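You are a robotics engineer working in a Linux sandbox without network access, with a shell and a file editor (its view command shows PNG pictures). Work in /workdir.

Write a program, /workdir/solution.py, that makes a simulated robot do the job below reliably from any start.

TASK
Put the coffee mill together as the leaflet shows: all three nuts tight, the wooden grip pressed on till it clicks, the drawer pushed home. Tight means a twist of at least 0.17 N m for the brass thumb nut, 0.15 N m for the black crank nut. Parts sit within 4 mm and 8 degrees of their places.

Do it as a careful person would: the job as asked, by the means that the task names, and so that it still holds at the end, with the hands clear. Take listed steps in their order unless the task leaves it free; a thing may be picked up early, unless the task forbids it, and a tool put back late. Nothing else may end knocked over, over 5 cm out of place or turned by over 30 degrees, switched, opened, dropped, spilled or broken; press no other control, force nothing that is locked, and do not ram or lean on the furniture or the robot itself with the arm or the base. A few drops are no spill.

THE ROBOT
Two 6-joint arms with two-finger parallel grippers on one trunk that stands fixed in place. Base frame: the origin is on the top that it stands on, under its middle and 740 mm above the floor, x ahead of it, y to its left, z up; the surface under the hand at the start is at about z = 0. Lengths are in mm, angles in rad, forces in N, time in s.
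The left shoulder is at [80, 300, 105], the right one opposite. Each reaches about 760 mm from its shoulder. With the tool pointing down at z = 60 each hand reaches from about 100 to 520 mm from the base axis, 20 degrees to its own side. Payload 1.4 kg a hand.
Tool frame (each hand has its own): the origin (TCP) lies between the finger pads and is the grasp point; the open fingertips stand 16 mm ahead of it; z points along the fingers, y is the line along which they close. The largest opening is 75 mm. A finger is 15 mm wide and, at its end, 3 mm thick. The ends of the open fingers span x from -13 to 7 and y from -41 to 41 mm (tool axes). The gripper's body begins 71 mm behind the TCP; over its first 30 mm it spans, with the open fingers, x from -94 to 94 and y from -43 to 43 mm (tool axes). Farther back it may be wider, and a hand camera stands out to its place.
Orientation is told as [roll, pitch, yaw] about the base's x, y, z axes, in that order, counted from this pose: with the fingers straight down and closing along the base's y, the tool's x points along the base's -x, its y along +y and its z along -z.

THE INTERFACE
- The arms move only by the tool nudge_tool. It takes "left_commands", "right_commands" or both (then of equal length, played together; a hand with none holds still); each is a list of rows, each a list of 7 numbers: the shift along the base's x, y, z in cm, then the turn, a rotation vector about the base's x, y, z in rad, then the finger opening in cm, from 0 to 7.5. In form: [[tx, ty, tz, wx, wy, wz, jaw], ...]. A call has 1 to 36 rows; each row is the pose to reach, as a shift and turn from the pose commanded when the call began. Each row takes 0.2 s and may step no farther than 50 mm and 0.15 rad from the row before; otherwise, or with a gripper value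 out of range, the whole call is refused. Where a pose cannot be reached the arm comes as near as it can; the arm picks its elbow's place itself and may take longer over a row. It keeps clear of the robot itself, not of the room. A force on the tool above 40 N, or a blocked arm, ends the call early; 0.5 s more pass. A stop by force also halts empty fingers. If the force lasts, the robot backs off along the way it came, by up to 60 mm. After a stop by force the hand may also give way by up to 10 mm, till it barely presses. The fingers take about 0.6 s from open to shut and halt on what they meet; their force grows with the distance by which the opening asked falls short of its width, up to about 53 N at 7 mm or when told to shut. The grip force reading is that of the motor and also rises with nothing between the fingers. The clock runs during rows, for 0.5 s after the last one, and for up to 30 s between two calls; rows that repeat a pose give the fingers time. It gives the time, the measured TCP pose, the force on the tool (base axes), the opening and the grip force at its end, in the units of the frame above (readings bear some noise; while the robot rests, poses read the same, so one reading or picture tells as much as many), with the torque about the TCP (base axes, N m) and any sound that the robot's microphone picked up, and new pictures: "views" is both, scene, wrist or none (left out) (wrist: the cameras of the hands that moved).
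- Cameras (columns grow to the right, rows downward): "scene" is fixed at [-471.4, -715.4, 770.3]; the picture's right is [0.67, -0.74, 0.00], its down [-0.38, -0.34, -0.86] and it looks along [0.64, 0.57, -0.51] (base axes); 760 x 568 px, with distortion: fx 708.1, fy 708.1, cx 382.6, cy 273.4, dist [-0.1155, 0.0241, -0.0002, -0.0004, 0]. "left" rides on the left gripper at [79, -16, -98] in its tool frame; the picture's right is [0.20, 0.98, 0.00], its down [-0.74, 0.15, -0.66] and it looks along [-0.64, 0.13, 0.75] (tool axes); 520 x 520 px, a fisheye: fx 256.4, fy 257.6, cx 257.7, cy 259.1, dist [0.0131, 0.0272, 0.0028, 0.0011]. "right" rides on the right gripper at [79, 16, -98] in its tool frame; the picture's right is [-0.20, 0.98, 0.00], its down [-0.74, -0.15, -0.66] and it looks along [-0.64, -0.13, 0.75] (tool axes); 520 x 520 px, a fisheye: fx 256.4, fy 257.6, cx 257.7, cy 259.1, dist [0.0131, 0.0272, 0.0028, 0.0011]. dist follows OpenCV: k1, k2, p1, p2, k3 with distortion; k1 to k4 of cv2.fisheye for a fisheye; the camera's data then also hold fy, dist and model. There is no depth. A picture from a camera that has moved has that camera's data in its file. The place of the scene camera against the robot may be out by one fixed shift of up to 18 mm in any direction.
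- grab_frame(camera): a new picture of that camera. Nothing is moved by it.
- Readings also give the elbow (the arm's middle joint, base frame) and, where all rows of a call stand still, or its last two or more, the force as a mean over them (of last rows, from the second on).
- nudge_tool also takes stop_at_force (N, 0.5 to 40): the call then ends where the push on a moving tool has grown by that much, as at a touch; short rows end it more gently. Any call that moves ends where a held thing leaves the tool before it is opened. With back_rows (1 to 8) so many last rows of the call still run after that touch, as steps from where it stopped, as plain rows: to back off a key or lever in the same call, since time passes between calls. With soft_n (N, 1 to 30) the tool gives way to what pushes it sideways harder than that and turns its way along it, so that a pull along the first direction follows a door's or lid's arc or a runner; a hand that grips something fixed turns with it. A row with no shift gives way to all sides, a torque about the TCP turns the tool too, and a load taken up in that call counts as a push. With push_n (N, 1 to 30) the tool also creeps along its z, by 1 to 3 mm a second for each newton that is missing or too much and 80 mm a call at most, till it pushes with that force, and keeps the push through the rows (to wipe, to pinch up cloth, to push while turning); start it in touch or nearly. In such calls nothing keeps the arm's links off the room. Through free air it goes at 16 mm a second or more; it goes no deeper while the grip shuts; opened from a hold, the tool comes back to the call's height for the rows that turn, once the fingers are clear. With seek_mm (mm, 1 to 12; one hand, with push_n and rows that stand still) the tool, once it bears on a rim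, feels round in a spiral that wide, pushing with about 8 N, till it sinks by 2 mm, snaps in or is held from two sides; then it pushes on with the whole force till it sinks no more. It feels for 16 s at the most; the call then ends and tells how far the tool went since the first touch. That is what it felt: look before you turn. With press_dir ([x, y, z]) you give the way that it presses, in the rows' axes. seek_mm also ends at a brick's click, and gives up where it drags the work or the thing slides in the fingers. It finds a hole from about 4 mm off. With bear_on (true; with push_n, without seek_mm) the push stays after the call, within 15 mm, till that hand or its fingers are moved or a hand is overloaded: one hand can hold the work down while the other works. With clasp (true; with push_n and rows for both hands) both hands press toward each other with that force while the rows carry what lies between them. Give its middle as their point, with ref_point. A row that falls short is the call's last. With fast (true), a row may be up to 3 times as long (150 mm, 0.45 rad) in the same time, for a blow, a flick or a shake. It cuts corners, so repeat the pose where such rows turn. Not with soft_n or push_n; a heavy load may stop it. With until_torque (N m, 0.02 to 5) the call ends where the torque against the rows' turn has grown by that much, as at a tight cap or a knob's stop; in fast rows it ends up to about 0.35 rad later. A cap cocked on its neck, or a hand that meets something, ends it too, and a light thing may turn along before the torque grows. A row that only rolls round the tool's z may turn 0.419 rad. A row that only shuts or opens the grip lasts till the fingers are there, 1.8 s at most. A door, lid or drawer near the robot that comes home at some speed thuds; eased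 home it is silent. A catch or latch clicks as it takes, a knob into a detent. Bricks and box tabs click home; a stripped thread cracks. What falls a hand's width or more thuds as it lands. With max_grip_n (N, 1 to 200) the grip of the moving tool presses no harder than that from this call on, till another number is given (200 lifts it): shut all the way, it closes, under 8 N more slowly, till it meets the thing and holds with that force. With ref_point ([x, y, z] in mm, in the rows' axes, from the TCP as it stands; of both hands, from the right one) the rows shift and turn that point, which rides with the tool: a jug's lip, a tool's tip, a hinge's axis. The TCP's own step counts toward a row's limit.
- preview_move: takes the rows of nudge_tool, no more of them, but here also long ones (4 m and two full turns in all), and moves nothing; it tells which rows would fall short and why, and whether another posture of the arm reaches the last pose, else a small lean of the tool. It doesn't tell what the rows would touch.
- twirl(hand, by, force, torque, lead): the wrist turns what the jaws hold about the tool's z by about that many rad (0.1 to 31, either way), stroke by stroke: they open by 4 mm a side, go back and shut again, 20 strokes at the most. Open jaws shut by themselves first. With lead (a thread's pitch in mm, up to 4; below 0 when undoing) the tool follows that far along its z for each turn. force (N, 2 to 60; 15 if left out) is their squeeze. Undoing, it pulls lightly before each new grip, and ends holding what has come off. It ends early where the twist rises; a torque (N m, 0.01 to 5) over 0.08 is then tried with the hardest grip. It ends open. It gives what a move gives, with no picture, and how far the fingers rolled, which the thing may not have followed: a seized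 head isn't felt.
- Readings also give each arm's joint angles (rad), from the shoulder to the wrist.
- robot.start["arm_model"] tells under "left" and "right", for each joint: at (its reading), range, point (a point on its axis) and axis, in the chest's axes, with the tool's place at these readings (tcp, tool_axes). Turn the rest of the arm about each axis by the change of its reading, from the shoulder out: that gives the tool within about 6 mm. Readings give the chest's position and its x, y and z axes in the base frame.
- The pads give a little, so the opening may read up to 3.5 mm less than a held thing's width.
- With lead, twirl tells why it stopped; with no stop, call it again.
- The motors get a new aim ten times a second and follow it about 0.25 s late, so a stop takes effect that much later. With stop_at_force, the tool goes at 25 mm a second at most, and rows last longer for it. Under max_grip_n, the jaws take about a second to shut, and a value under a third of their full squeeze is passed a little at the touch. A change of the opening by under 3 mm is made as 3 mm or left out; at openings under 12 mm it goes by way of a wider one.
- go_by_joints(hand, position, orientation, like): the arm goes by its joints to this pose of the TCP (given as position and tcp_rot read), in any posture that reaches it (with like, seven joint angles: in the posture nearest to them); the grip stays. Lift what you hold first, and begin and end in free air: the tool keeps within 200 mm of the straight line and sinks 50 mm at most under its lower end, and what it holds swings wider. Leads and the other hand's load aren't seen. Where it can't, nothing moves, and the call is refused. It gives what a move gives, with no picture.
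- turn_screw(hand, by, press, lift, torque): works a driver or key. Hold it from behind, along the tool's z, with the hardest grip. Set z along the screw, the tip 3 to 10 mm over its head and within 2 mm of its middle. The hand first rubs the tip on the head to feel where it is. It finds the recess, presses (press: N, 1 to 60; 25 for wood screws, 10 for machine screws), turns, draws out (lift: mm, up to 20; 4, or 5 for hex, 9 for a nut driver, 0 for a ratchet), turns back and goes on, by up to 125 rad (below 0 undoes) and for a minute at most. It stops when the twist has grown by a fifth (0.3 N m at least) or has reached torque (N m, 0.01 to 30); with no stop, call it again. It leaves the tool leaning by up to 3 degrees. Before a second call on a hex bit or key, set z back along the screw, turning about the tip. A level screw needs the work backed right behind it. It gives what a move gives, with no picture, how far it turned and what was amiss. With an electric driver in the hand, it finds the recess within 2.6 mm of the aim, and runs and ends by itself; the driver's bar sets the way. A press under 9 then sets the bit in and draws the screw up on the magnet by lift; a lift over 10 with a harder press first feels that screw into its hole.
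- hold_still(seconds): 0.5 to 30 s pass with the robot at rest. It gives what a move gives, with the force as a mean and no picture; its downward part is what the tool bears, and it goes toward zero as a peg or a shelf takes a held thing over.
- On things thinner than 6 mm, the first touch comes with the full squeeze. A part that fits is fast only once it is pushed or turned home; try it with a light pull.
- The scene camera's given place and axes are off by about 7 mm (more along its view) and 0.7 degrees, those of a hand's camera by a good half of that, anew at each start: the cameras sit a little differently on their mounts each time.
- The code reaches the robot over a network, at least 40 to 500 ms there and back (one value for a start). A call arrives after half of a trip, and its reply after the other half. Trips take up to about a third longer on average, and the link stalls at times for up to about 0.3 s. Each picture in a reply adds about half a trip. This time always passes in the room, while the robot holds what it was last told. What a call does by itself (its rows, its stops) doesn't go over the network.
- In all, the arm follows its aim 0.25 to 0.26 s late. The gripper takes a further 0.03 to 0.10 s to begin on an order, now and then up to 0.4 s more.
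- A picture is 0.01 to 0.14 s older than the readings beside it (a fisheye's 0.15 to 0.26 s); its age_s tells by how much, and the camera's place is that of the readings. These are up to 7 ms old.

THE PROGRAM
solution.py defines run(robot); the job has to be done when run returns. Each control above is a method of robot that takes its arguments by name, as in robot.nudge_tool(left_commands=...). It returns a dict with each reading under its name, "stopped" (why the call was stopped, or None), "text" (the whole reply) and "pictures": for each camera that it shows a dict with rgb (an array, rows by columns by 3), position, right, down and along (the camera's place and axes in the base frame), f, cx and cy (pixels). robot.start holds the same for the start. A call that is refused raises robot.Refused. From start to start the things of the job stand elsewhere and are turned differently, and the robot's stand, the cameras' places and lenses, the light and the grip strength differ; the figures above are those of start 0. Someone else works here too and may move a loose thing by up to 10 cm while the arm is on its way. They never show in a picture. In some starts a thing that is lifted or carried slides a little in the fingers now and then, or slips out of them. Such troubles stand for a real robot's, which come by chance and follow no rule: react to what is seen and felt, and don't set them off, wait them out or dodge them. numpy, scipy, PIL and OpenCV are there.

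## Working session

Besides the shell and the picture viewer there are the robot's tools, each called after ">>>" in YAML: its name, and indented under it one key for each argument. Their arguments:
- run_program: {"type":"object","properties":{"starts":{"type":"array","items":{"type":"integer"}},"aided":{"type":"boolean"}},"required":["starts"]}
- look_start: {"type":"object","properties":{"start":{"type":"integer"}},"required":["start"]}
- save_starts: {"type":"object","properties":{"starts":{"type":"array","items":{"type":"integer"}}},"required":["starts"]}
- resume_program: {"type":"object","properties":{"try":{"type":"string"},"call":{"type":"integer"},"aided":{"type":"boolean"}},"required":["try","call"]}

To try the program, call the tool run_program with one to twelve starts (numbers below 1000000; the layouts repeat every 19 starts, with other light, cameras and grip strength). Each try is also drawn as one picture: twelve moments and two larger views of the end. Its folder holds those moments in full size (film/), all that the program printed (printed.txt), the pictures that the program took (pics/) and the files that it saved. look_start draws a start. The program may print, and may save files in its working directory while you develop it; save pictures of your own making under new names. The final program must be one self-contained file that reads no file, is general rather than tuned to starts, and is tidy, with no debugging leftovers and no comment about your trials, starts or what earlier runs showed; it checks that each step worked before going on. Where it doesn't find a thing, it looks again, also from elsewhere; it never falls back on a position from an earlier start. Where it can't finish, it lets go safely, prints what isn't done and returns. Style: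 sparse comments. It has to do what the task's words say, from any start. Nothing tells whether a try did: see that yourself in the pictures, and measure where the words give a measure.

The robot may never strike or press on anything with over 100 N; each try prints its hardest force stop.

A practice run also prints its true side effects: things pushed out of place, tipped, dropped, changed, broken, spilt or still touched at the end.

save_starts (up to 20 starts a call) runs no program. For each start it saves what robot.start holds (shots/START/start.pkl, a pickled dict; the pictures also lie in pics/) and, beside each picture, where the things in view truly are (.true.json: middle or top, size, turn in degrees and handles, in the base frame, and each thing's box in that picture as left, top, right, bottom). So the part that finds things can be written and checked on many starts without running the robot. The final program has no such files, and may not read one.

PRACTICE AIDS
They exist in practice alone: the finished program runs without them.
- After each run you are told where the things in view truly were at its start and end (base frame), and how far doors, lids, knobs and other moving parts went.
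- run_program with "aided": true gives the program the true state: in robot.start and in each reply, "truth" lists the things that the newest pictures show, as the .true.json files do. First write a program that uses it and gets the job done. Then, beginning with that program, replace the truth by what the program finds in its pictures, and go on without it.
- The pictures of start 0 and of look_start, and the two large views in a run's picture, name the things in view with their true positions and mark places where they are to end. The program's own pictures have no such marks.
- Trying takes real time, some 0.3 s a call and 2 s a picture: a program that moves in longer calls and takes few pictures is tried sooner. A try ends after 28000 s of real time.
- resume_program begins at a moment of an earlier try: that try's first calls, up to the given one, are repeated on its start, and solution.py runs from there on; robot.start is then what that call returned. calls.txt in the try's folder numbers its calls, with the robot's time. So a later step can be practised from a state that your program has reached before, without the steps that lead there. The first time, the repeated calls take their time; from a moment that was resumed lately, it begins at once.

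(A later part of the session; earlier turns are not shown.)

```bash
cd /workdir/dev; cat arm.py
```

```text
class Trouble(Exception):
    """A step did not go as planned."""


def finger_balls():
    z = vec(16, 11, -12, -54, -71)
    far, inner, outer = vec(-2, -7, -29, -66, -94), vec(0, 0, 1, 3.5, 4), vec(3, 3.5, 7.5, 25, 25)
    balls = []
    for h in (14.3, 9.5, 4, -2, -9, -17, -26, -36, -47, -59, -68):
        x0, y0, y1 = (np.interp(-h, -z, a) for a in (far, inner, outer))
        r = (y1 - y0) / 2
        for x in np.linspace(x0 + r, 7 - r * 0.8, int((7 - x0) / (r + 4)) + 1):
            balls.append((x, y0 + r, h, r))
    return np.array(balls)


FINGER_BALLS = finger_balls()
PALM_BALLS = np.array([(x, y, -84, 16) for x in (-72, -44, -14, -4) for y in (-48, -24, 0, 24, 48)]
                      + [(-44, 0, z, 35) for z in (-110, -140, -170)] + [(-80, 0, -112, 24)])
BASES = [block(22, 98, y - 102, y + 102, 0, 62) for y in (-300, 300)]
OUT_OF_REACH = 'out of reach'
JOINT_PLAY = vec(2, 3, 3, 9, 8, 10) / 1000
JOINT_STIFFNESS = vec(200, 200, 220, 11, 10, 10)
CALIBRATION_SPREAD = np.r_[0.01, 0.01, [0.045] * 4, 14, 4, 7, [0.008] * 3, 0.003, 0.007, 0.01, 0.015, [1.0] * 3, [0.005] * 3]


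def carry(T, balls):
    return np.c_[apply(T, balls[:, :3]), balls[:, 3]]


def hand_balls(gap, palm=PALM_BALLS):
    one = FINGER_BALLS + [0, gap / 2, 0, 0]
    return np.vstack([one, one * [1, -1, 1, 1], palm])


def skeleton(side, q):
    """Points on the joints' axes and the axes, from the base out."""
    A, foot = rz(q[0]), shoulder(side)
    hub = foot + 20 * A[:, 0]
    elbow = hub + A @ ry(q[1]) @ vec(0, 0, 264)
    pitch = elbow + A @ ry(q[1] + q[2]) @ vec(-60, 0, 245)
    B = A @ ry(q[1] + q[2] + q[3])
    return np.array([foot, hub, elbow, pitch, pitch + 74 * B[:, 2]]), np.array([UP, A[:, 1], A[:, 1], A[:, 1], B[:, 0]])


def weight_torques(side, q):
    points, axes = skeleton(side, q)
    masses = vec(1.3, 1.0, 0.45, 1.1)
    middles = np.vstack([(points[1:4] + points[2:5]) / 2, apply(forward(side, q), (-38, 0, -120))])
    moments = np.cumsum((masses[:, None] * middles)[::-1], 0)[::-1] - np.cumsum(masses[::-1])[::-1, None] * points[1:]
    return 9.81e-3 * (moments[:, 0] * axes[1:, 1] - moments[:, 1] * axes[1:, 0])


def give(side, q, force):
    """How far the commands must lead the soft joints for the tool to push with a force."""
    points, axes = skeleton(side, q)
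    T = forward(side, q)
    arms = T[:3, 3] - np.vstack([points, points[4]])
    return np.cross(np.vstack([axes, T[:3, 2]]), arms) @ force / 1000 / JOINT_STIFFNESS


def real_pose(side, q, theta, torques=None):
    """Where the tool really is at these readings: joint offsets, base error, sag and tool error."""
    q = q + theta[:6]
    q[1:5] += theta[12:16] * (weight_torques(side, q - theta[:6]) if torques is None else torques)
    return moved(forward(side, q) @ pose(rot(theta[19:22]), theta[16:19]), theta[6:12], shoulder(side))


def apart(A, B):
    return np.linalg.norm(A[:3, 3] - B[:3, 3]), np.linalg.norm(rotvec(A[:3, :3] @ B[:3, :3].T))


def shifted(T, d):
    return pose(T[:3, :3], T[:3, 3] + d)


def change(A, B):
    return np.r_[B[:3, 3] - A[:3, 3], rotvec(B[:3, :3] @ A[:3, :3].T)]


class Arm:
    """One arm. All moves are made as changes from where the tool is read to be."""

    def __init__(self, robot, side, readings):
        self.robot, self.side, self.readings = robot, side, readings
        self.theta = np.zeros(len(CALIBRATION_SPREAD))
        pictures = readings['pictures']
        #D pictures = pictures if side in pictures else {side: dict(right=(1, 0, 0), down=(0, 1, 0), along=(0, 0, 1), position=(0, 0, 0))}
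        self.mount = inv(read_pose(readings, side)) @ camera_pose(pictures[side])
        self.table = vec(-0.2, -0.165, 4.83)
        self.drift, self.lead, self.jaw = np.eye(4), np.zeros(6), 75.0
        self.held, self.grasp, self.anchor, self.width = None, np.eye(4), np.eye(4), 0.0
        self.reply, self.seen, self.fresh, self.sounds, self.lost = readings, None, False, [], {}
        self.neighbours, self.barred = Obstacles(BASES), []
        eye = vec(79, 16 if side == 'right' else -16, -98)
        self.palm = np.vstack([PALM_BALLS, [(*(eye + [4, 0, -8]), 24), (45, eye[1] * 0.7, -120, 12), (15, eye[1] * 0.4, -125, 12)]])

    def get(self, name):
        return self.readings[f'{self.side}_{name}']

    @property
    def q(self):
        q = inverse(self.side, read_pose(self.readings, self.side))
        return read_joints(self.readings, self.side) if q is None else q

    @property
    def base(self):
        return moved(np.eye(4), self.theta[6:12], shoulder(self.side))

    @property
    def tool(self):
        return self.real(self.q)

    @property
    def part(self):
        return self.tool @ inv(self.grasp)

    @property
    def gap(self):
        return self.get('finger_gap')

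    def real(self, q):
        return self.drift @ real_pose(self.side, q, self.theta)

    def solve(self, T):
        """Joint readings at which the tool really is at T, or None."""
        th = self.theta
        q = inverse(self.side, inv(self.drift @ self.base) @ T @ inv(pose(rot(th[19:22]), th[16:19])))
        if q is None:
            return None
        q = q - th[:6]
        q[1:5] -= th[12:16] * weight_torques(self.side, q)
        return q

    def reach(self, T):
        """Like solve, but at the end of a joint's range the tool leans instead."""
        q, low, high = self.solve(T), Q_LOW + 0.015, Q_HIGH - 0.015
        if margin(q) > 0.015:
            return q
        found = least_squares(lambda q: change(self.real(q), T) * np.repeat([1, 12], 3), np.clip(self.q, low, high), bounds=(low, high))
        if np.linalg.norm(found.fun) > 4:
            raise Trouble(f'the {self.side} arm cannot reach there')
        return found.x

    def link_balls(self, q):
        p, axes = skeleton(self.side, q)
        forearm = p[2] + np.linspace((-60, 0, 45), (-60, 0, 245), 6) @ (rz(q[0]) @ ry(q[1] + q[2])).T
        return np.c_[np.vstack([p[2], forearm, p[4] - np.outer((0, 48, 70), axes[4])]), [52, 40, 38, 36, 36, 38, 42, 42, 41, 39]]

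    def body_clearance(self, q, balls, obstacles):
        """How far the links keep from the obstacles, and balls that ride with the hand from the robot itself."""
        p, hand = skeleton(self.side, q)[0], carry(forward(self.side, q), balls)
        spine = np.vstack([np.linspace(p[0] - [0, 0, 90], p[0], 4), np.linspace(p[1], p[2], 8)[:-2]])
        own = np.linalg.norm(hand[:, None, :3] - spine, axis=2) - hand[:, 3:] - np.r_[[44] * 5, [34] * 5]
        links = self.link_balls(q)
        return min(own.min(), self.neighbours.clearance(hand, 25), obstacles.clearance(links), self.neighbours.clearance(links, 25))

    def clearance(self, q, obstacles):
        balls = hand_balls(self.gap if self.held else self.jaw, self.palm)
        if self.held:
            balls = np.vstack([balls, carry(inv(self.grasp), load_balls(kind(self.held)))])
        return min(obstacles.clearance(carry(self.real(q), balls)), self.body_clearance(q, balls, obstacles))

    def bulk(self, q, gap):
        """The arm as an obstacle for the other one."""
        p, hand = skeleton(self.side, q)[0], carry(self.real(q), hand_balls(gap, self.palm)) + [0, 0, 0, 6]
        balls = np.vstack([np.c_[np.linspace(p[1], p[2], 6), [44] * 6], self.link_balls(q), hand])
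        return [post(r, z - r, z + r, x, y) for x, y, z, r in balls] + [post(55, 0, 150, *p[0, :2])]

    def play(self, changes, look=False, **options):
        """Runs changes of the commanded pose as rows. Returns why it stopped early, or None."""
        before, self.fresh = np.zeros(6), False
        for first in range(0, len(changes), 36):
            rows = [[*map(float, (x[:3] - before[:3]) / 10), *map(float, rotvec(rot(x[3:]) @ rot(-before[3:]))), float(self.jaw / 10)]
                    for x in changes[first:first + 36]]
            views = 'wrist' if look and first + 36 >= len(changes) else 'none'
            reply = self.robot.nudge_tool(**{self.side + '_commands': rows}, views=views, **options)
            self.readings.update(reply)
            self.reply = reply
            self.sounds.append(reply.get('heard') or '')
            if self.held and self.gap < self.width * 0.6:
                name, self.lost[self.held], self.held = self.held, self.part, None
                raise Trouble(f'the {LABELS[kind(name)]} slipped out of the fingers')
            if any(words in reply['text'] for words in ("robot's body", 'leant on', 'was blocked')):
                self.barred.append(self.q)
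            if reply['stopped'] or any('out of reach' in key for key in reply):
                return reply['stopped'] or OUT_OF_REACH
            before = changes[first + len(rows) - 1]
        self.fresh = look
        return None

    def follow(self, path, look=False, push=None, **options):
        """Runs through joint readings, taking up each joint's play where it turns round.

        A path that ends in touch comes with the force to push with."""
        q, lead = self.q, self.lead
        #D q0 = q
        orders = [q + lead]
        for goal in [step for a, b in zip([q, *path], path) for step in self.between(a, b, 38, 0.12)]:
            lead, q = np.clip(lead + 8 * (goal - q), -JOINT_PLAY, JOINT_PLAY), goal
            orders.append(q + lead + (0 if push is None else give(self.side, q, push)))
        start = forward(self.side, orders[0])
        changes = [change(start, forward(self.side, q)) for a, b in zip(orders, orders[1:]) for q in self.between(a, b, 47, 0.145)]
        stop = self.play(changes + changes[-1:] * look, look, **options)
        slack = orders[-1] - self.q
        #D _moves.append((_calls[0], self.side, np.array([q0, *path]), np.array(orders), self.q, self.lead, push, stop, options, self.held))
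        self.lead = np.zeros(6) if stop else np.clip(slack, -JOINT_PLAY, JOINT_PLAY) if push is None else slack
        return stop

    def trace(self, poses, **options):
        return self.follow([self.reach(T) for T in poses], **options)

    def slide(self, T, stride=10.0, via=(), **options):
        """Moves in straight lines to T. Returns why it stopped early, or None."""
        poses = []
        for start, end in zip([self.tool, *via], [*via, T]):
            x = change(start, end)
            n = int(max(np.linalg.norm(x[:3]) / stride, np.linalg.norm(x[3:]) * 120 / min(stride, 14))) + 1
            poses += [moved(start, x * k / n) for k in range(1, n + 1)]
        return self.trace(poses, **options)

    def line(self, T, stride=10.0, look=False):
        stop = self.slide(T, stride, look=look, stop_at_force=22)
        if stop and (stop != OUT_OF_REACH or apart(self.tool, T)[0] > 6):
            raise Trouble(f'the {self.side} hand was stopped: {stop}')

    def settle(self, T, near=0.8, tries=3):
        for _ in range(tries):
            far, angle = apart(self.tool, T)
            if far > near or angle > 0.03:
                self.line(T)

    def swing(self, centre, angle, sink=0.0, step=0.11, **options):
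        """Turns the hand about the upright through a point."""
        start, n = self.tool, int(abs(angle) / step) + 1
        return self.trace([moved(start, vec(0, 0, -sink, 0, 0, angle) * k / n, centre) for k in range(1, n + 1)], **options)

    def stay(self, look=False, **options):
        return self.play([np.zeros(6)] * 2, look, **options)

    def hold(self, name, grasp):
        self.held, self.grasp, self.anchor, self.width = name, grasp, grasp, self.gap

    def bear(self, force, **options):
        """Builds up a push on what the tool touches, or takes it off."""
        return self.follow([self.q] * 2, push=force, **options)

    def release(self, room):
        if (np.abs(self.lead) > 1.5 * JOINT_PLAY).any():
            self.bear(None)
        self.held = None
        self.set_jaw(min(self.gap + 2 * room, 75))

    def set_jaw(self, opening, force=None, look=False):
        self.jaw = opening
        self.stay(look, **({'max_grip_n': force} if force else {}))

    def between(self, q0, q1, stride=35.0, swing=0.115):
        n = 1
        while True:
            path = np.linspace(q0, q1, n + 1)
            poses = [forward(self.side, q) for q in path]
            worst = max(max(d / stride, a / swing) for d, a in map(apart, poses, poses[1:]))
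            if worst <= 1:
                return list(path[1:])
            n = max(n + 1, int(n * worst))

    def route(self, goal, obstacles, room=14.0):
        """Joint waypoints to the goal that keep clear, or None."""
        start = self.q
        ends = [min(room, self.clearance(q, obstacles) - 1.5) for q in (start, goal)]
        places, least = [self.real(q)[:3, 3] for q in (start, goal)], min(margin(start), margin(goal), 0) - 0.02

        def free(a, b):
            n = int(np.abs(b - a) @ [22, 22, 18, 14, 12, 8]) + 2
            for u in sorted(np.linspace(0, 1, n), key=lambda u: abs(u - 0.5)):
                q = a + (b - a) * u
                p = forward(self.side, q)[:3, 3]
                need = min(room, *(e + max(np.linalg.norm(p - c) - 25, 0) / 6 for e, c in zip(ends, places)))
                if margin(q) < least or self.clearance(q, obstacles) < need:
                    return False
            return True

        def raised(q, up):
            T = shifted(self.real(q), UP * up)
            for tilt in np.arange(0, 0.9, 0.1):
                high = self.solve(pose(rot(-tilt * rz(q[0])[:, 1]) @ T[:3, :3], T[:3, 3]))
                if margin(high) > 0:
                    return high
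            return q

        if free(start, goal):
            return [goal]
        for up0, up1 in ((40, 40), (90, 40), (40, 90), (90, 90), (150, 60), (60, 150), (150, 150), (220, 220)):
            a, b = raised(start, up0), raised(goal, up1)
            if free(start, a) and free(b, goal) and free(a, b):
                return [a, b, goal]
        random = np.random.default_rng(0)
        trees = [[[start]], [[goal]]]
        for k in range(300):
            mine, other = trees[k % 2], trees[1 - k % 2]
            base = mine[random.integers(len(mine))]
            q = raised(base[-1], random.uniform(0, 90)) + random.normal(size=6) * random.choice([0.03, 0.1, 0.3])
            if margin(q) > 0 and free(base[-1], q):
                mine.append(base + [q])
                near = min(other, key=lambda branch: np.abs(branch[-1] - q).sum())
                if free(q, near[-1]):
                    way = mine[-1] + near[::-1]
                    return (way if k % 2 == 0 else way[::-1])[1:]
        return None

    def travel(self, goal, obstacles, look=False):
        way = self.route(goal, obstacles) if margin(goal) > -0.04 else None
        if way is None:
            raise Trouble(f'there is no free way for the {self.side} arm')
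        path = [self.q]
        for q in way:
            path += self.between(path[-1], q)
        stop = self.follow(path[1:-1] + self.between(path[-2], goal, 12, 0.06), look)
        if stop and (stop != OUT_OF_REACH or np.abs(self.q - goal).max() > 0.04):
            self.barred.append(goal)
            raise Trouble(f'the {self.side} arm was stopped on its way: {stop}')

    def snap(self):
        if not (self.fresh and self.side in self.readings['pictures']):
            self.stay(look=True)
        self.fresh = False
        return self.view()

    def view(self):
        view = View(self.readings['pictures'][self.side], self.tool @ self.mount)
        view.arm, view.q, view.gap = self, self.q, self.gap
        return view

    def prepare(self, view):
        view.C = self.real(view.q) @ self.mount
        view.mask_hand(self.mount, view.gap)
        self.table = view.balance(self.table)
        return view

    def picture(self):
        return self.prepare(self.snap())
```

```bash
cd /workdir/dev; cat job.py
```

```text
PITCH = 1.0
MILL_GYRATION = 60.0
LET_GO_EARLY = ('washer', 'grip', 'drawer')
SEATED = vec(0.7, 0.7, 4, 0.05, 0.05, 0.05)
ASIDE = [np.zeros(3)] * 3 + [rz(2.4 * k)[:, 0] * (0.6 + 0.11 * k) for k in range(15)]
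DRAWER_ASIDE = [(0, 0.8), (0, -0.6), (0, 2), (1.6, 0.5), (-1.6, 0.5), (0, -2), (3, 0), (-3, 0)]


class Job(Handler):
    watched = False
    clicked = False

    def park(self, arm):
        self.watched = False
        super().park(arm)

    def seat(self, name):
        T = pose(p=UP * SEATS[kind(name)].height)
        if name == 'grip':
            return self.world.things['crank'] @ shifted(T, (CRANK_ARM, 0, 0))
        if name == 'drawer':
            T = shifted(T, (0, -59.7, 0))
        if name == 'hopper':
            T = T @ pose(rz(np.pi / 4))
        if kind(name) == 'nut':
            T = shifted(T, STUDS[int(name[3]) - 1])
        return self.world.things['body'] @ T

    def axes(self, name):
        """Two directions across a part's way onto its seat, and the one in which its height is counted."""
        return self.world.things['body'][:3, :3] @ rx(np.pi / 2) if name == 'drawer' else np.eye(3)

    def play(self, name):
        return {name: np.kron(np.eye(2), self.axes(name)) * SEATED}

    def offset(self, arm):
        """Where the held part is, counted from its seat."""
        return (arm.part[:3, 3] - self.seat(arm.held)[:3, 3]) @ self.axes(arm.held)

    def height(self, arm):
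        return self.offset(arm)[2]

    def has_way(self, name, way):
        others = Obstacles(self.scene(name, 'body')[1:])
        return all(others.clearance(carry(shifted(self.seat(name), way * share), load_balls(name))) > 0 for share in (0.5, 0.75, 1))

    def planner(self, name, turns=(0,), extra=lambda arm, T, grasp, obstacles: 0):
        """A function that plans the carry of a part from a start to its seat."""
        sort, (_, way, _, short) = kind(name), SEATS[kind(name)]
        lowest, out = short * (name in LET_GO_EARLY), self.axes(name)[:, 2]

        def plan(start):
            obstacles = Obstacles(self.scene(name))
            goals = [shifted(self.seat(name) @ pose(rz(turn)), out * lowest) for turn in turns]
            if name == 'drawer' and not self.has_way(name, out * (way + 12)):
                return None

            def cost(arm, T, grasp):
                place = place_cost(arm, T, grasp.width, obstacles, out * (way + 14 - lowest))
                return place and total([place, extra(arm, T, grasp, obstacles)])

            return plan_carry(self.arms, sort, start, grasps(sort), lambda g: [T for goal in goals for T in spun(sort, goal, g.pose)],
                              cost, obstacles)

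        return plan

    def bring(self, name, **choice):
        """Fetches a part to just above its seat. Returns the arm, and the hand's pose for each height above it."""
        _, way, _, short = SEATS[kind(name)]
        lowest, out = short * (name in LET_GO_EARLY), self.axes(name)[:, 2]
        plan = self.fetch(name, self.planner(name, **choice))
        arm, spin = plan.arm, pose(rz(heading_of(inv(self.seat(name)) @ plan.place @ inv(plan.grasp.pose))))

        def aim(height):
            level = pose(arm.anchor[:3, :3], arm.anchor[:3, :3] @ arm.grasp[:3, :3].T @ arm.grasp[:3, 3])
            return shifted(self.seat(name) @ spin @ (arm.grasp if LOOKS[kind(name)][2] else level), out * height)

        self.go_to_mill(arm, shifted(aim(way + 14), 25 * UP * (name == 'drawer')))
        self.watched = self.watch(arm, [arm.tool, aim(way / 2), aim(lowest)], self.seat(name)[:3, 3] + UP * (25 if name == 'drawer' else way + 6))
        if self.watched:
            self.cross_check(arm)
        return arm, aim

    def measure(self, arm, search=False, check=False):
        anchor = arm.anchor
        self.observe(arm, False, search)
        if self.watched and (check or arm.anchor is not anchor):
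            self.cross_check(arm)
        #D note('   at', self.offset(arm), np.degrees(tilt_of(arm.part)), arm.get('contact_force'), [t[:4] for t in truth(self, TRUE[kind(arm.held)]) if t[0][2] > 60 or arm.held == 'drawer'])
        return self.offset(arm)

    def sink(self, arm, gate, floor):
        """Lowers the held part for as long as it follows, in short steps near the gate."""
        height = self.height(arm)
        while height > floor + 1:
            step = min(height - floor, 3 if height > gate - 4.5 else 12)
            stop = arm.slide(shifted(arm.tool, -step * UP), 2, push=TOUCH, stop_at_force=13)
            before, height = height, self.height(arm)
            #D note('   sink', before, height, stop and 'STOP')
            if stop or before - height < 0.42 * step:
                break

    def pass_gate(self, arm, aim, gate):
        """Lowers the held part past a height at which it may be held up, trying again a little to the side if it is."""
        sort, off, bias = kind(arm.held), self.offset(arm), np.zeros(3)
        end, last, thread = SEATS[sort].short, gate == SEATS[sort].gates[-1], sort in ('nut', 'cap')
        lean = np.zeros(3) if last else self.world.things['spindle'][:3, 2] * [1, 1, 0]
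        centre = lean * (gate + 66) * (1 if np.linalg.norm(lean) > 0.03 else 0.3)
        for misses, aside in enumerate(centre + ASIDE):
            through = gate - max(min(3.2, (gate - end) / 2) - 0.2 * misses * (not thread), 1.1)
            if off[2] < through and (not last or np.hypot(*off[:2]) < 3.5):
                return
            if off[2] > gate + 11:
                arm.slide(shifted(aim(gate + 5), aside), 4, look=True, push=TOUCH, stop_at_force=13)
                off = self.measure(arm)
                if off[2] > gate + 11:
                    arm.line(shifted(arm.tool, 4 * UP), 4, look=True)
                    off = self.measure(arm, True)
                    continue
            high = max(off[2], gate + 3)
            via = [shifted(arm.tool, (high - off[2]) * UP), *(shifted(aim(height), aside - bias) for height in (high, gate + 2))]
            arm.slide(shifted(aim(gate - 2.5), aside - bias), 2, via, push=TOUCH, stop_at_force=13)
            #D note('   peck', gate, (aside - bias)[:2], self.offset(arm), arm.reply['stopped'] and 'STOP')
            if self.height(arm) < gate - 0.5:
                self.sink(arm, gate, end - 0.7 if last else gate - 4.8)
            off = self.offset(arm)
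            if last or off[2] >= through:
                off = self.measure(arm, off[2] >= through, thread or misses % 3 == 2)
                #D off[2] < through or note('   HELD UP')
            error = (off - aside) * [1, 1, 0]
            bias = np.clip(bias + 0.5 * error * (np.linalg.norm(error) > 2), -2.5, 2.5)
        raise Trouble(f'the {LABELS[sort]} does not go down')

    def insert(self, arm, aim):
        for gate in SEATS[kind(arm.held)].gates:
            self.pass_gate(arm, aim, gate)

    def mark(self, name, T, height=0.0):
        """Notes that a part sits at a height above its seat, turned like T."""
        seat = self.seat(name)
        self.world.mark_fitted(name, shifted(seat @ pose(rz(heading_of(inv(seat) @ T))), self.axes(name)[:, 2] * height))

    def let_go(self, arm, height=0.0):
        name, T = arm.held, arm.part
        arm.release(4)
        self.leave(arm, name, T, height)

    def leave(self, arm, name, T, height=0.0):
        """Lifts the open hand off a part, and checks that the part sits at that height."""
        self.mark(name, T, height)
        arm.line(shifted(arm.tool, UP * 30), 7, look=True)
        if not self.is_on(name, height, self.observe(arm, False, **self.play(name))):
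            raise Trouble(f'the {LABELS[kind(name)]} does not sit in its place')

    def is_on(self, name, height=0.0, sight=None):
        """Whether a part that was let go on its seat is seen there, from one side or another. If not, it counts as loose."""
        world, views, near = self.world, [], self.nearest(self.seat(name)[:3, 3])
        if name not in world.fitted:
            return False
        for arm in (near, near, self.other(near)):
            sight = sight or self.look_at(arm, middle(name, world.things[name]), views, **self.play(name))
            T = world.things[name]
            off = change(self.seat(name), T)[:3] @ self.axes(name) - height * UP
            #D note('check', name, sight.score[name], off, np.degrees(tilt_of(T)), [t[:4] for t in truth(self, TRUE[kind(name)]) if t[0][2] > 60 or name == 'drawer'])
            self.mark(name, T, height)
            if (sight.score[name] or 0) > 0.28 and np.hypot(*off[:2]) < 3 and abs(off[2]) < 3.5 and tilt_of(T) < 0.13:
                return True
            views.append(sight.view)
            sight = None
        del world.fitted[name]
        guesses = [shifted(world.things[name], (up - height) * UP) for up in range(0, SEATS[kind(name)].way + 3, 3)]
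        merit, T = best_guess(views, kind(name), guesses, [1.5, 1.5, 1.5, 0.06, 0.06, 0.06])
        if merit > 5:
            world.things[name] = T
            world.perched.add(name)
        return False

    def find_spindle(self):
        """Looks from two sides how the spindle leans."""
        self.mark('spindle', self.world.things['spindle'])
        seat, views = self.world.things['spindle'], []
        for _ in range(2):
            views.append(self.look_at(self.nearest(seat[:3, 3]), apply(seat, (0, 0, 80)), views).view)
        leans = (0.045,) if 'hopper' in self.world.fitted else (0.05, 0.1)
        guesses = [seat] + [seat @ pose(rot(rz(way * np.pi / 5)[:, 0] * lean)) for lean in leans for way in range(10)]
        self.world.mark_fitted('spindle', best_guess(views, 'spindle', guesses, [0.4, 0.4, 0.5, 0.02, 0.02, 0.3])[1])
        #D note('spindle top', self.world.things['spindle'][:2, 2] * 110, [t[:4] for t in truth(self, 'burr spindle') + truth(self, 'mill body')]); show(views[-1], {'spindle': self.world.things['spindle']}, 'find')

    def put_on(self, name):
        if not self.is_on(name):
            if name in ('hopper', 'bush'):
                self.find_spindle()
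            arm, aim = self.bring(name)
            self.insert(arm, aim)
            if name == 'bush':
                self.mark('spindle', self.world.things['spindle'])
            self.let_go(arm)

    def start_nut(self, name):
        """Sets a nut on its thread and gives it a first turn."""
        short = SEATS[kind(name)].short

        def stroke(arm, T, grasp, obstacles):
            angle = abs(grasp.tilt) <= 50 and span(arm, shifted(T, short * UP), self.seat(name)[:3, 3], grasp.width, obstacles, -2.4)
            return 5 / angle if angle > 0.95 else None

        arm, aim = self.bring(name, extra=stroke)
        self.insert(arm, aim)
        self.use(arm)
        centre = self.seat(name)[:3, 3]
        angle = span(arm, aim(short), centre, arm.gap, self.obstacles(arm), -2.4)
        arm.swing(centre, -angle, 0.5, push=-2 * UP, until_torque=0.2)
        #D note('   first stroke', angle, arm.reply['stopped'], arm.part[:3, 3] - centre, arm.get('contact_force'))
        self.let_go(arm, short)

    def tighten(self, name, torque, plan):
        """Screws a nut down stroke by stroke, till two firm strokes in a row have met the torque."""
        arm, width, stroke, world = plan.arm, plan.grasp.width, plan.cost, self.world
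        hold = inv(self.seat(name)) @ plan.place
        arm.jaw = opened(width)
        self.go_to_mill(arm, shifted(plan.place, 35 * UP), **{name: SEATED})
        height = np.clip(world.things[name][2, 3] - self.seat(name)[2, 3], 0, 7)
        arm.line(shifted(self.seat(name) @ hold, (height + 10) * UP), look=True)
        self.observe(arm, False, **{name: SEATED * 0.5})
        centre, start, firm, met = self.seat(name)[:3, 3], self.seat(name) @ hold, False, 0
        #D note('tighten', name, arm.side, stroke, plan.grasp.tilt, height)
        arm.line(shifted(start, height * UP), 4)
        for _ in range(int(56 / stroke) + 8):
            arm.settle(shifted(start, height * UP), 2.0, 1)
            arm.set_jaw(0, 60 if firm else 15)
            if abs(arm.gap - width) > 4:
                raise Trouble(f'the fingers missed the {LABELS[kind(name)]}')
            if firm:
                stop = arm.swing(centre, -min(stroke, 1.1), step=0.028, until_torque=torque)
            else:
                stop = arm.swing(centre, -stroke, stroke / 2 / np.pi * PITCH + 0.6, until_torque=0.14)
            angle = wrap(heading_of(start @ inv(arm.tool)) - stroke / 2) + stroke / 2
            #D note('   turn', _, firm, stop and stop[:60], angle, (arm.tool @ inv(plan.grasp.pose))[:3, 3] - centre, arm.get('contact_force'), arm.get('torque')[2], arm.gap)
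            arm.set_jaw(opened(width))
            met = met + 1 if firm and stop and 'torque' in stop else 0
            if met == 2:
                return self.leave(arm, name, self.seat(name))
            #D if stop: arm.snap(); note('   true', [t[:4] for t in truth(self, TRUE[kind(name)]) + truth(self, 'mill crank') if t[0][2] > 60])
            firm, height = bool(stop), max(height - angle / 2 / np.pi * PITCH, 0)
            arm.trace([turned(shifted(start, height * UP), -a, centre) for a in np.linspace(angle, 0, int(abs(angle) / 0.11) + 2)[1:]])
        raise Trouble(f'the {LABELS[kind(name)]} does not come tight')

    def screw_on_nut(self, name):
        if not self.is_on(name, 3):
            self.start_nut(name)
        plan = plan_strokes(self.arms, 'nut', self.seat(name), Obstacles(self.scene(name)))
        if plan.cost < 0.5:
            raise Trouble('no hand can turn the thumb nut')
        self.use(plan.arm)
        self.tighten(name, 0.3, plan)

    def far_side(self):
        """The heading from the spindle toward the shoulder that is farther from it."""
        centre = self.seat('crank')[:3, 3]
        x, y, _ = shoulder(self.other(self.nearest(centre)).side) - centre
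        return np.arctan2(y, x + 130)

    def put_on_crank(self):
        """Rests the crank on the spindle's square, and turns it till it drops on."""
        if self.is_on('crank'):
            return
        centre, quarter = self.seat('crank')[:3, 3], 1.75

        def swing(arm, T, grasp, obstacles):
            if span(arm, shifted(T, 3 * UP), centre, grasp.width, obstacles, -quarter) == quarter:
                return 3 * wrap(heading_of(T @ inv(grasp.pose)) - quarter - self.far_side()) ** 2

        arm, aim = self.bring('crank', turns=np.arange(24) * np.pi / 12, extra=swing)
        self.insert(arm, aim)
        self.use(arm).swing(self.seat('crank')[:3, 3], -quarter, step=0.05, push_n=4, press_dir=[0, 0, -1])
        #D note('   swung', self.height(arm))
        arm.play([vec(0, 0, 1.5, 0, 0, 0)])
        self.sink(arm, 10, -0.7)
        if self.measure(arm)[2] > 5:
            raise Trouble("the crank does not drop onto the spindle's square")
        self.let_go(arm)

    def find_crank(self):
        """Looks which way the crank points."""
        world, centre, views = self.world, self.seat('crank')[:3, 3], []
< truncated lines 286-336 >
        if helper.gap < 4:
            raise Trouble("the fingers missed the crank's end")
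        helper.set_jaw(helper.gap + 4)
        self.tighten('cap', 0.28, plan)
        self.park(plan.arm)
        helper.set_jaw(44)
        helper.line(backed(helper.tool, 45))

    def turn_crank(self, heading):
        """Takes the crank by its end and turns it, in as many goes as it takes."""
        world = self.world
        for _ in range(6):
            crank, centre = world.things['crank'], self.seat('crank')[:3, 3]
            angle = wrap(heading - heading_of(crank))
            #D note('turn crank', np.degrees(angle))
            if abs(angle) < 0.05:
                return
            name = 'grip' if 'grip' in world.fitted else 'crank'
            point, width = ((CRANK_ARM, 0, 35), 28.8) if name == 'grip' else ((CRANK_ARM, 0, 20), 7.9)
            obstacles = Obstacles(self.scene('crank', 'grip'))

            def cost(option):
                arm, T = option
                place = place_cost(arm, T, opened(width), obstacles, 40 * UP)
                return place and place + 12 * (abs(angle) - span(arm, T, centre, width, obstacles, angle))

            poses = [backed(crank @ pose(hand_frame(yaw, tilt), point), 11) for yaw in np.arange(18) * np.pi / 9 for tilt in (0.3, 0.55, 0.8, 1.05)]
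            _, best = cheapest([(arm, T) for arm in self.arms for T in poses], cost)
            if best is None:
                break
            arm, T = best
            hold, turn = inv(crank) @ T, np.sign(angle) * span(arm, T, centre, width, obstacles, angle)
            self.use(arm).jaw = width + 20
            self.go_to_mill(arm, shifted(T, 40 * UP))
            arm.line(world.things['crank'] @ hold, 5)
            arm.set_jaw(0, 12)
            start = arm.tool
            arm.swing(self.seat('crank')[:3, 3], turn, step=0.07, stop_at_force=20)
            world.turn_crank(heading_of(arm.tool @ inv(start)))
            arm.set_jaw(width + 14)
            arm.line(shifted(arm.tool, 40 * UP), 7, look=True)
            self.observe(arm, False)
        raise Trouble('the crank could not be turned')

    def point_crank(self):
        self.find_crank()
        self.turn_crank(heading_of(self.world.things['body']))

    def press_on_grip(self):
        """Drops the grip onto the crank's pin, takes it from above and presses till it clicks."""
        self.find_crank()
        if not self.is_on('grip', 1):
            self.clicked = False
            arm, aim = self.bring('grip')
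            self.insert(arm, aim)
            self.let_go(arm, 2)
            #D checkpoint(self, 'gripon')
        if self.clicked:
            return
        seat, obstacles = self.seat('grip'), Obstacles(self.scene('grip'))

        def cost(option):
            arm, grasp, T = option
            place = place_cost(arm, T, opened(grasp.width), obstacles, 45 * UP)
            return place and place + 10 * np.sum(give(arm.side, arm.solve(T), -100 * UP) ** 2)

        _, best = cheapest([(arm, grasp, T) for arm in self.arms for grasp in grasps('grip', range(5, 45, 5), (4,))
                            for T in spun('grip', seat, grasp.pose)], cost)
        if best is None:
            self.point_crank()
            raise Trouble('no hand can press the grip')
        arm, grasp, T = best
        self.use(arm).jaw = opened(grasp.width)
        self.go_to_mill(arm, shifted(T, 45 * UP))
        arm.line(shifted(self.seat('grip') @ inv(seat) @ T, 3 * UP), 5)
        arm.sounds.clear()
        arm.set_jaw(0, 60)
        start = arm.q
        for force in (6, 11, 15, 18, 22, 26, 30):
            arm.follow([start] * 3, push=-force * UP)
            #D note('press', force, change(arm.real(start), arm.tool), arm.get('contact_force'), arm.sounds[-1], arm.gap)
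            if any('snap' in sound or 'click' in sound for sound in arm.sounds):
                self.clicked = True
                arm.release(7)
                return self.leave(arm, 'grip', seat)
        raise Trouble('the grip did not click')

    def start_drawer(self):
        """Rests the drawer's back on the ledge of the opening, and slides it half way in."""
        _, gate, _, short = SEATS['drawer']
        arm, aim = self.bring('drawer')

        def at(out, aside, up):
            return shifted(aim(out), self.axes('drawer') @ vec(aside, up, 0))

        for aside, up in DRAWER_ASIDE:
            for out, hover in ((9, 6), (6, 3), (4.5, 1.5), (3.5, 0.8), (3, 0.4), (2.5, 0)):
                arm.line(at(gate + out, aside, up + hover), 4, look=True)
                self.measure(arm, check=out == 4.5)
                back = apply(inv(self.seat('drawer')) @ arm.part, (0, gate, 0))
                #D note('   back', back)
                if hover < 2 and abs(back[0] - aside) < 0.7:
                    break
            for out in (gate - 11, gate - 27, short):
                arm.slide(at(out, aside * (out > gate - 12), up), 3, look=True, push=TOUCH, stop_at_force=13)
                if self.measure(arm)[2] > out + 8:
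                    #D note('   HELD UP')
                    break
            if self.height(arm) < short + 14:
                self.mark('drawer', arm.part, self.height(arm))
                arm.release(4)
                return arm.line(shifted(arm.tool, UP * 35), 7)
            arm.line(shifted(arm.tool, self.axes('drawer')[:, 2] * (gate + 6 - self.height(arm))), 4)
        raise Trouble('the drawer does not go into its opening')

    def find_drawer(self):
        """Looks how far the drawer stands out of the mill. If it is not seen there, it counts as loose."""
        world, views, mill = self.world, [], self.world.things['body']
        point = apply(mill, (0, -80, 35))
        near = self.nearest(point)
        world.fitted.pop('drawer', None)
        for arm in (near, self.other(near), near):
            views.append(self.look_at(arm, point, views, lambda eye: 12 * abs(facing(mill, eye) - 0.45)).view)
            seat, out = self.seat('drawer'), self.axes('drawer')[:, 2]
            merit, T = best_guess(views[-1:], 'drawer', [shifted(seat, out * far) for far in range(0, 80, 4)], [1.5, 1.5, 1.5, 0.04, 0.04, 0.02])
            #D note('   drawer', merit, change(seat, T)[:3] @ self.axes('drawer'), [t[:4] for t in truth(self, 'drawer') + truth(self, 'body')]); show(views[-1], {'body': world.things['body'], 'drawer': T}, 'find')
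            if merit > 1.5:
                far = max(change(seat, T)[:3] @ out, 0)
                self.mark('drawer', T, far)
                return far
        raise Trouble('the drawer was not seen in the mill')

    def plan_push(self, points, out, far, obstacles, pushed):
        """The best hand, and its pose with the fingertips on one of the points of an upright face at the end of a push."""
        balls, pushed = hand_balls(0) - [2.5, 0, 12, 0], Obstacles(placed(pushed, pose(p=-2 * out)))

        def touching(R, point):
            P = balls[:, :3] @ R.T
            depth = (balls[:, 3] - P @ out)[P[:, 2] < 26 + balls[:, 3] / 2].max()
            return pose(R, point - R @ vec(2.5, 0, 12) + out * depth)

        def cost(option):
            arm, T = option
            if margin(arm.solve(T)) > 0 and pushed.clearance(carry(T, hand_balls(0))) > 0:
                stages = ((0, 0), (far / 2, 0), (far + 14, 0), (far + 14, 35))
                return total([2 + 2 * T[:3, 2] @ out, *(strain(arm, shifted(T, out * by + UP * up), [0], obstacles, 3) for by, up in stages)])

        frames = [rz(np.arctan2(out[1], out[0]) + yaw) @ ry(-tilt) @ rx(lean) @ DOWN for yaw in np.arange(24) * np.pi / 12
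                  for tilt in (0, 0.3, 0.5, 0.7, 0.9) for lean in np.linspace(-0.6, 0.6, 7)]
        poses = [touching(R, point) for R in frames for point in points if R[:, 2] @ out < 0.1]
        return cheapest([(arm, T) for arm in self.arms for T in poses], cost)[1]

    def push(self, arm, T, out, far, forces):
        """Comes down in front of something that stands far out, and pushes it till the hand is at T. Returns what is left."""
        #D note('push', arm.side, np.degrees(np.arccos(-T[2, 2])), T[:3, 2] @ out, far)
        self.use(arm).jaw = 0
        self.go_to_mill(arm, shifted(T, (far + 14) * out + 35 * UP))
        arm.line(shifted(T, (far + 14) * out), 7)
        for force in forces:
            arm.slide(T, 3, push=-force * out, stop_at_force=force + 13)
            left = np.clip(change(T, arm.tool)[:3] @ out, 0, far)
            #D note('   pushed', force, change(T, arm.tool), arm.get('contact_force'), arm.sounds[-1], arm.reply['stopped'])
            if left < 2:
                break
        arm.line(shifted(arm.tool, 12 * out), 5)
        arm.line(shifted(arm.tool, 35 * UP))
        return left

    def push_drawer(self, far, force):
        """Pushes the drawer in with shut fingertips beside its knob, part of the way first if no hand has room for more."""
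        out = self.axes('drawer')[:, 2]
        for left in (0, far / 2):
            goal = shifted(self.seat('drawer'), left * out)
            best = self.plan_push(apply(goal, [(x, -6, 23) for x in (-25, 25)]), out, far - left, Obstacles(self.scene('drawer')),
                                  placed(BULK['drawer'] + [block(-13, 13, -27, -7, 9, 35)], goal))
            if best:
                return self.mark('drawer', goal, left + self.push(*best, out, far - left, [force]))
        raise Trouble("no hand can reach the drawer's front")

    def make_room(self):
        """Pushes the mill a little way, or round a little, if the drawer has no way into it where it stands."""
        world, mill = self.world, self.world.things['body']

        def works(T):
            world.put_mill(T)
            found = Obstacles(world.fixed()[1:]).clearance(carry(T, load_balls('body'))) > 2 and self.planner('drawer')(None)
            world.put_mill(mill)
            return found

        for far in (12, 20, 28, 38):
            for face in (mill @ pose(rz(k * np.pi / 2)) for k in range(4)):
                for aside in (0, -42, 42)[int(face[:3, 1] @ mill[:3, 1] > 0.5):]:
                    share = far / (MILL_GYRATION ** 2 + aside ** 2)
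                    T = moved(mill, np.r_[face[:3, 1] * share * MILL_GYRATION ** 2, 0, 0, share * aside])
                    goal, (off, angle) = T @ inv(mill) @ face, apart(T, world.home)
                    if off < 42 and angle < 0.42 and works(moved(mill, 0.8 * change(mill, T))):
                        best = self.plan_push([apply(goal, (aside, -57.2, 32))], -goal[:3, 1], far, Obstacles(self.scene('body')),
                                              placed(BULK['body'], T))
                        if best:
                            #D note('make room', far, aside, change(mill, T))
                            left = self.push(*best, -goal[:3, 1], far, range(6, 22, 2))
                            world.put_mill(moved(mill, change(mill, T) * (1 - left / far)))
                            return self.locate_mill(0.45)
        raise Trouble('the drawer has no room in front of the mill')

    def close_drawer(self):
        if 'drawer' not in self.world.fitted:
            for _ in range(3):
                if self.planner('drawer')(None):
                    break
                self.make_room()
            self.start_drawer()
            #D checkpoint(self, 'drawerin')
        far = self.find_drawer()
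        for force in (3.5, 4.5, 5.5, 6.5):
            self.push_drawer(far, force)
            far = self.find_drawer()
            if far < 1.5:
                return
        raise Trouble('the drawer does not go home')

    def back_off(self, arm):
        """Takes the hand, and what it holds, straight out of where it was working."""
        if arm.held:
            far, axes = SEATS[kind(arm.held)].way + 14 - self.height(arm), self.axes(arm.held)
            if 0 < far < 125 and np.hypot(*(change(self.seat(arm.held), arm.part)[:3] @ axes)[:2]) < 15:
                arm.slide(shifted(arm.tool, far * axes[:, 2]), 5, stop_at_force=20)
        elif arm.jaw < 1:
            arm.release(7)
        obstacles = self.obstacles(arm)
        if arm.clearance(arm.q, obstacles) < 12:
            ways = [arm.solve(shifted(backed(arm.tool, back), up * UP)) for back, up in ((0, 35), (20, 20), (35, 0), (0, 15))]
            ways = [q for q in ways if margin(q) > 0]
            if ways:
                arm.slide(arm.real(max(ways, key=lambda q: min(arm.clearance(q, obstacles), 12))), 6, stop_at_force=20)

    def withdraw(self):
        """Leaves both hands empty and out of the way."""
        for arm in self.arms:
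            try:
                self.back_off(arm)
            except Trouble:
                pass
            for name, T in arm.lost.items():
                self.world.things[name] = shifted(T, (self.world.support(T[:3, 3]) - T[2, 3]) * UP)
            arm.lost.clear()
        for arm in self.arms:
            if arm.held:
                self.lay_aside(arm)
        for arm in self.arms:
            self.park(arm)

    def attempt(self, *steps, tries=6):
        """Runs a step, starting it afresh after a trouble. Returns the last trouble if it never works."""
        for again in range(tries):
            try:
                if again:
                    self.withdraw()
                    if self.world:
                        self.locate_mill()
                return steps[0](*steps[1:]) and None
            except Exception as error:
                trouble = error
                #D if not isinstance(error, Trouble) or len(_troubles) > 6: raise
                #D note('TROUBLE', error if isinstance(error, Trouble) else traceback.format_exc()); checkpoint(self, 'trouble'); _troubles.append('%d %s' % (_calls[0], str(error)[:60]))
        return trouble


def run(robot):
    job = Job(robot)
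    #D job = resumed(job)
    steps = [('finding the parts', job.survey),
             *((LABELS[name], job.put_on, name) for name in ('ring', 'spindle', 'hopper')),
             ('first thumb nut', job.screw_on_nut, 'nut1'), ('second thumb nut', job.screw_on_nut, 'nut2'),
             *((LABELS[name], job.put_on, name) for name in ('bush', 'cover')),
             ('crank', job.put_on_crank), ('washer', job.put_on, 'washer'), ('crank nut', job.screw_on_cap),
             ('wooden grip', job.press_on_grip), ('pointing the crank', job.point_crank), ('drawer', job.close_drawer)]
    for k, (label, *step) in enumerate(steps):
        #D if k < getattr(job, 'step', 0): continue
        #D job.step = k; note('=====', k, label); checkpoint(job, 'step%d' % k)
        trouble = job.attempt(*step)
        if trouble and k < len(steps) - 3:
            print(f'Stopped because {trouble}. Not done:', ', '.join(step[0] for step in steps[k:]))
            break
        if trouble:
            print(f'Not done, because {trouble}:', label)
    try:
        job.withdraw()
    except Trouble as trouble:
        print('The hands could not be cleared away:', trouble)
```

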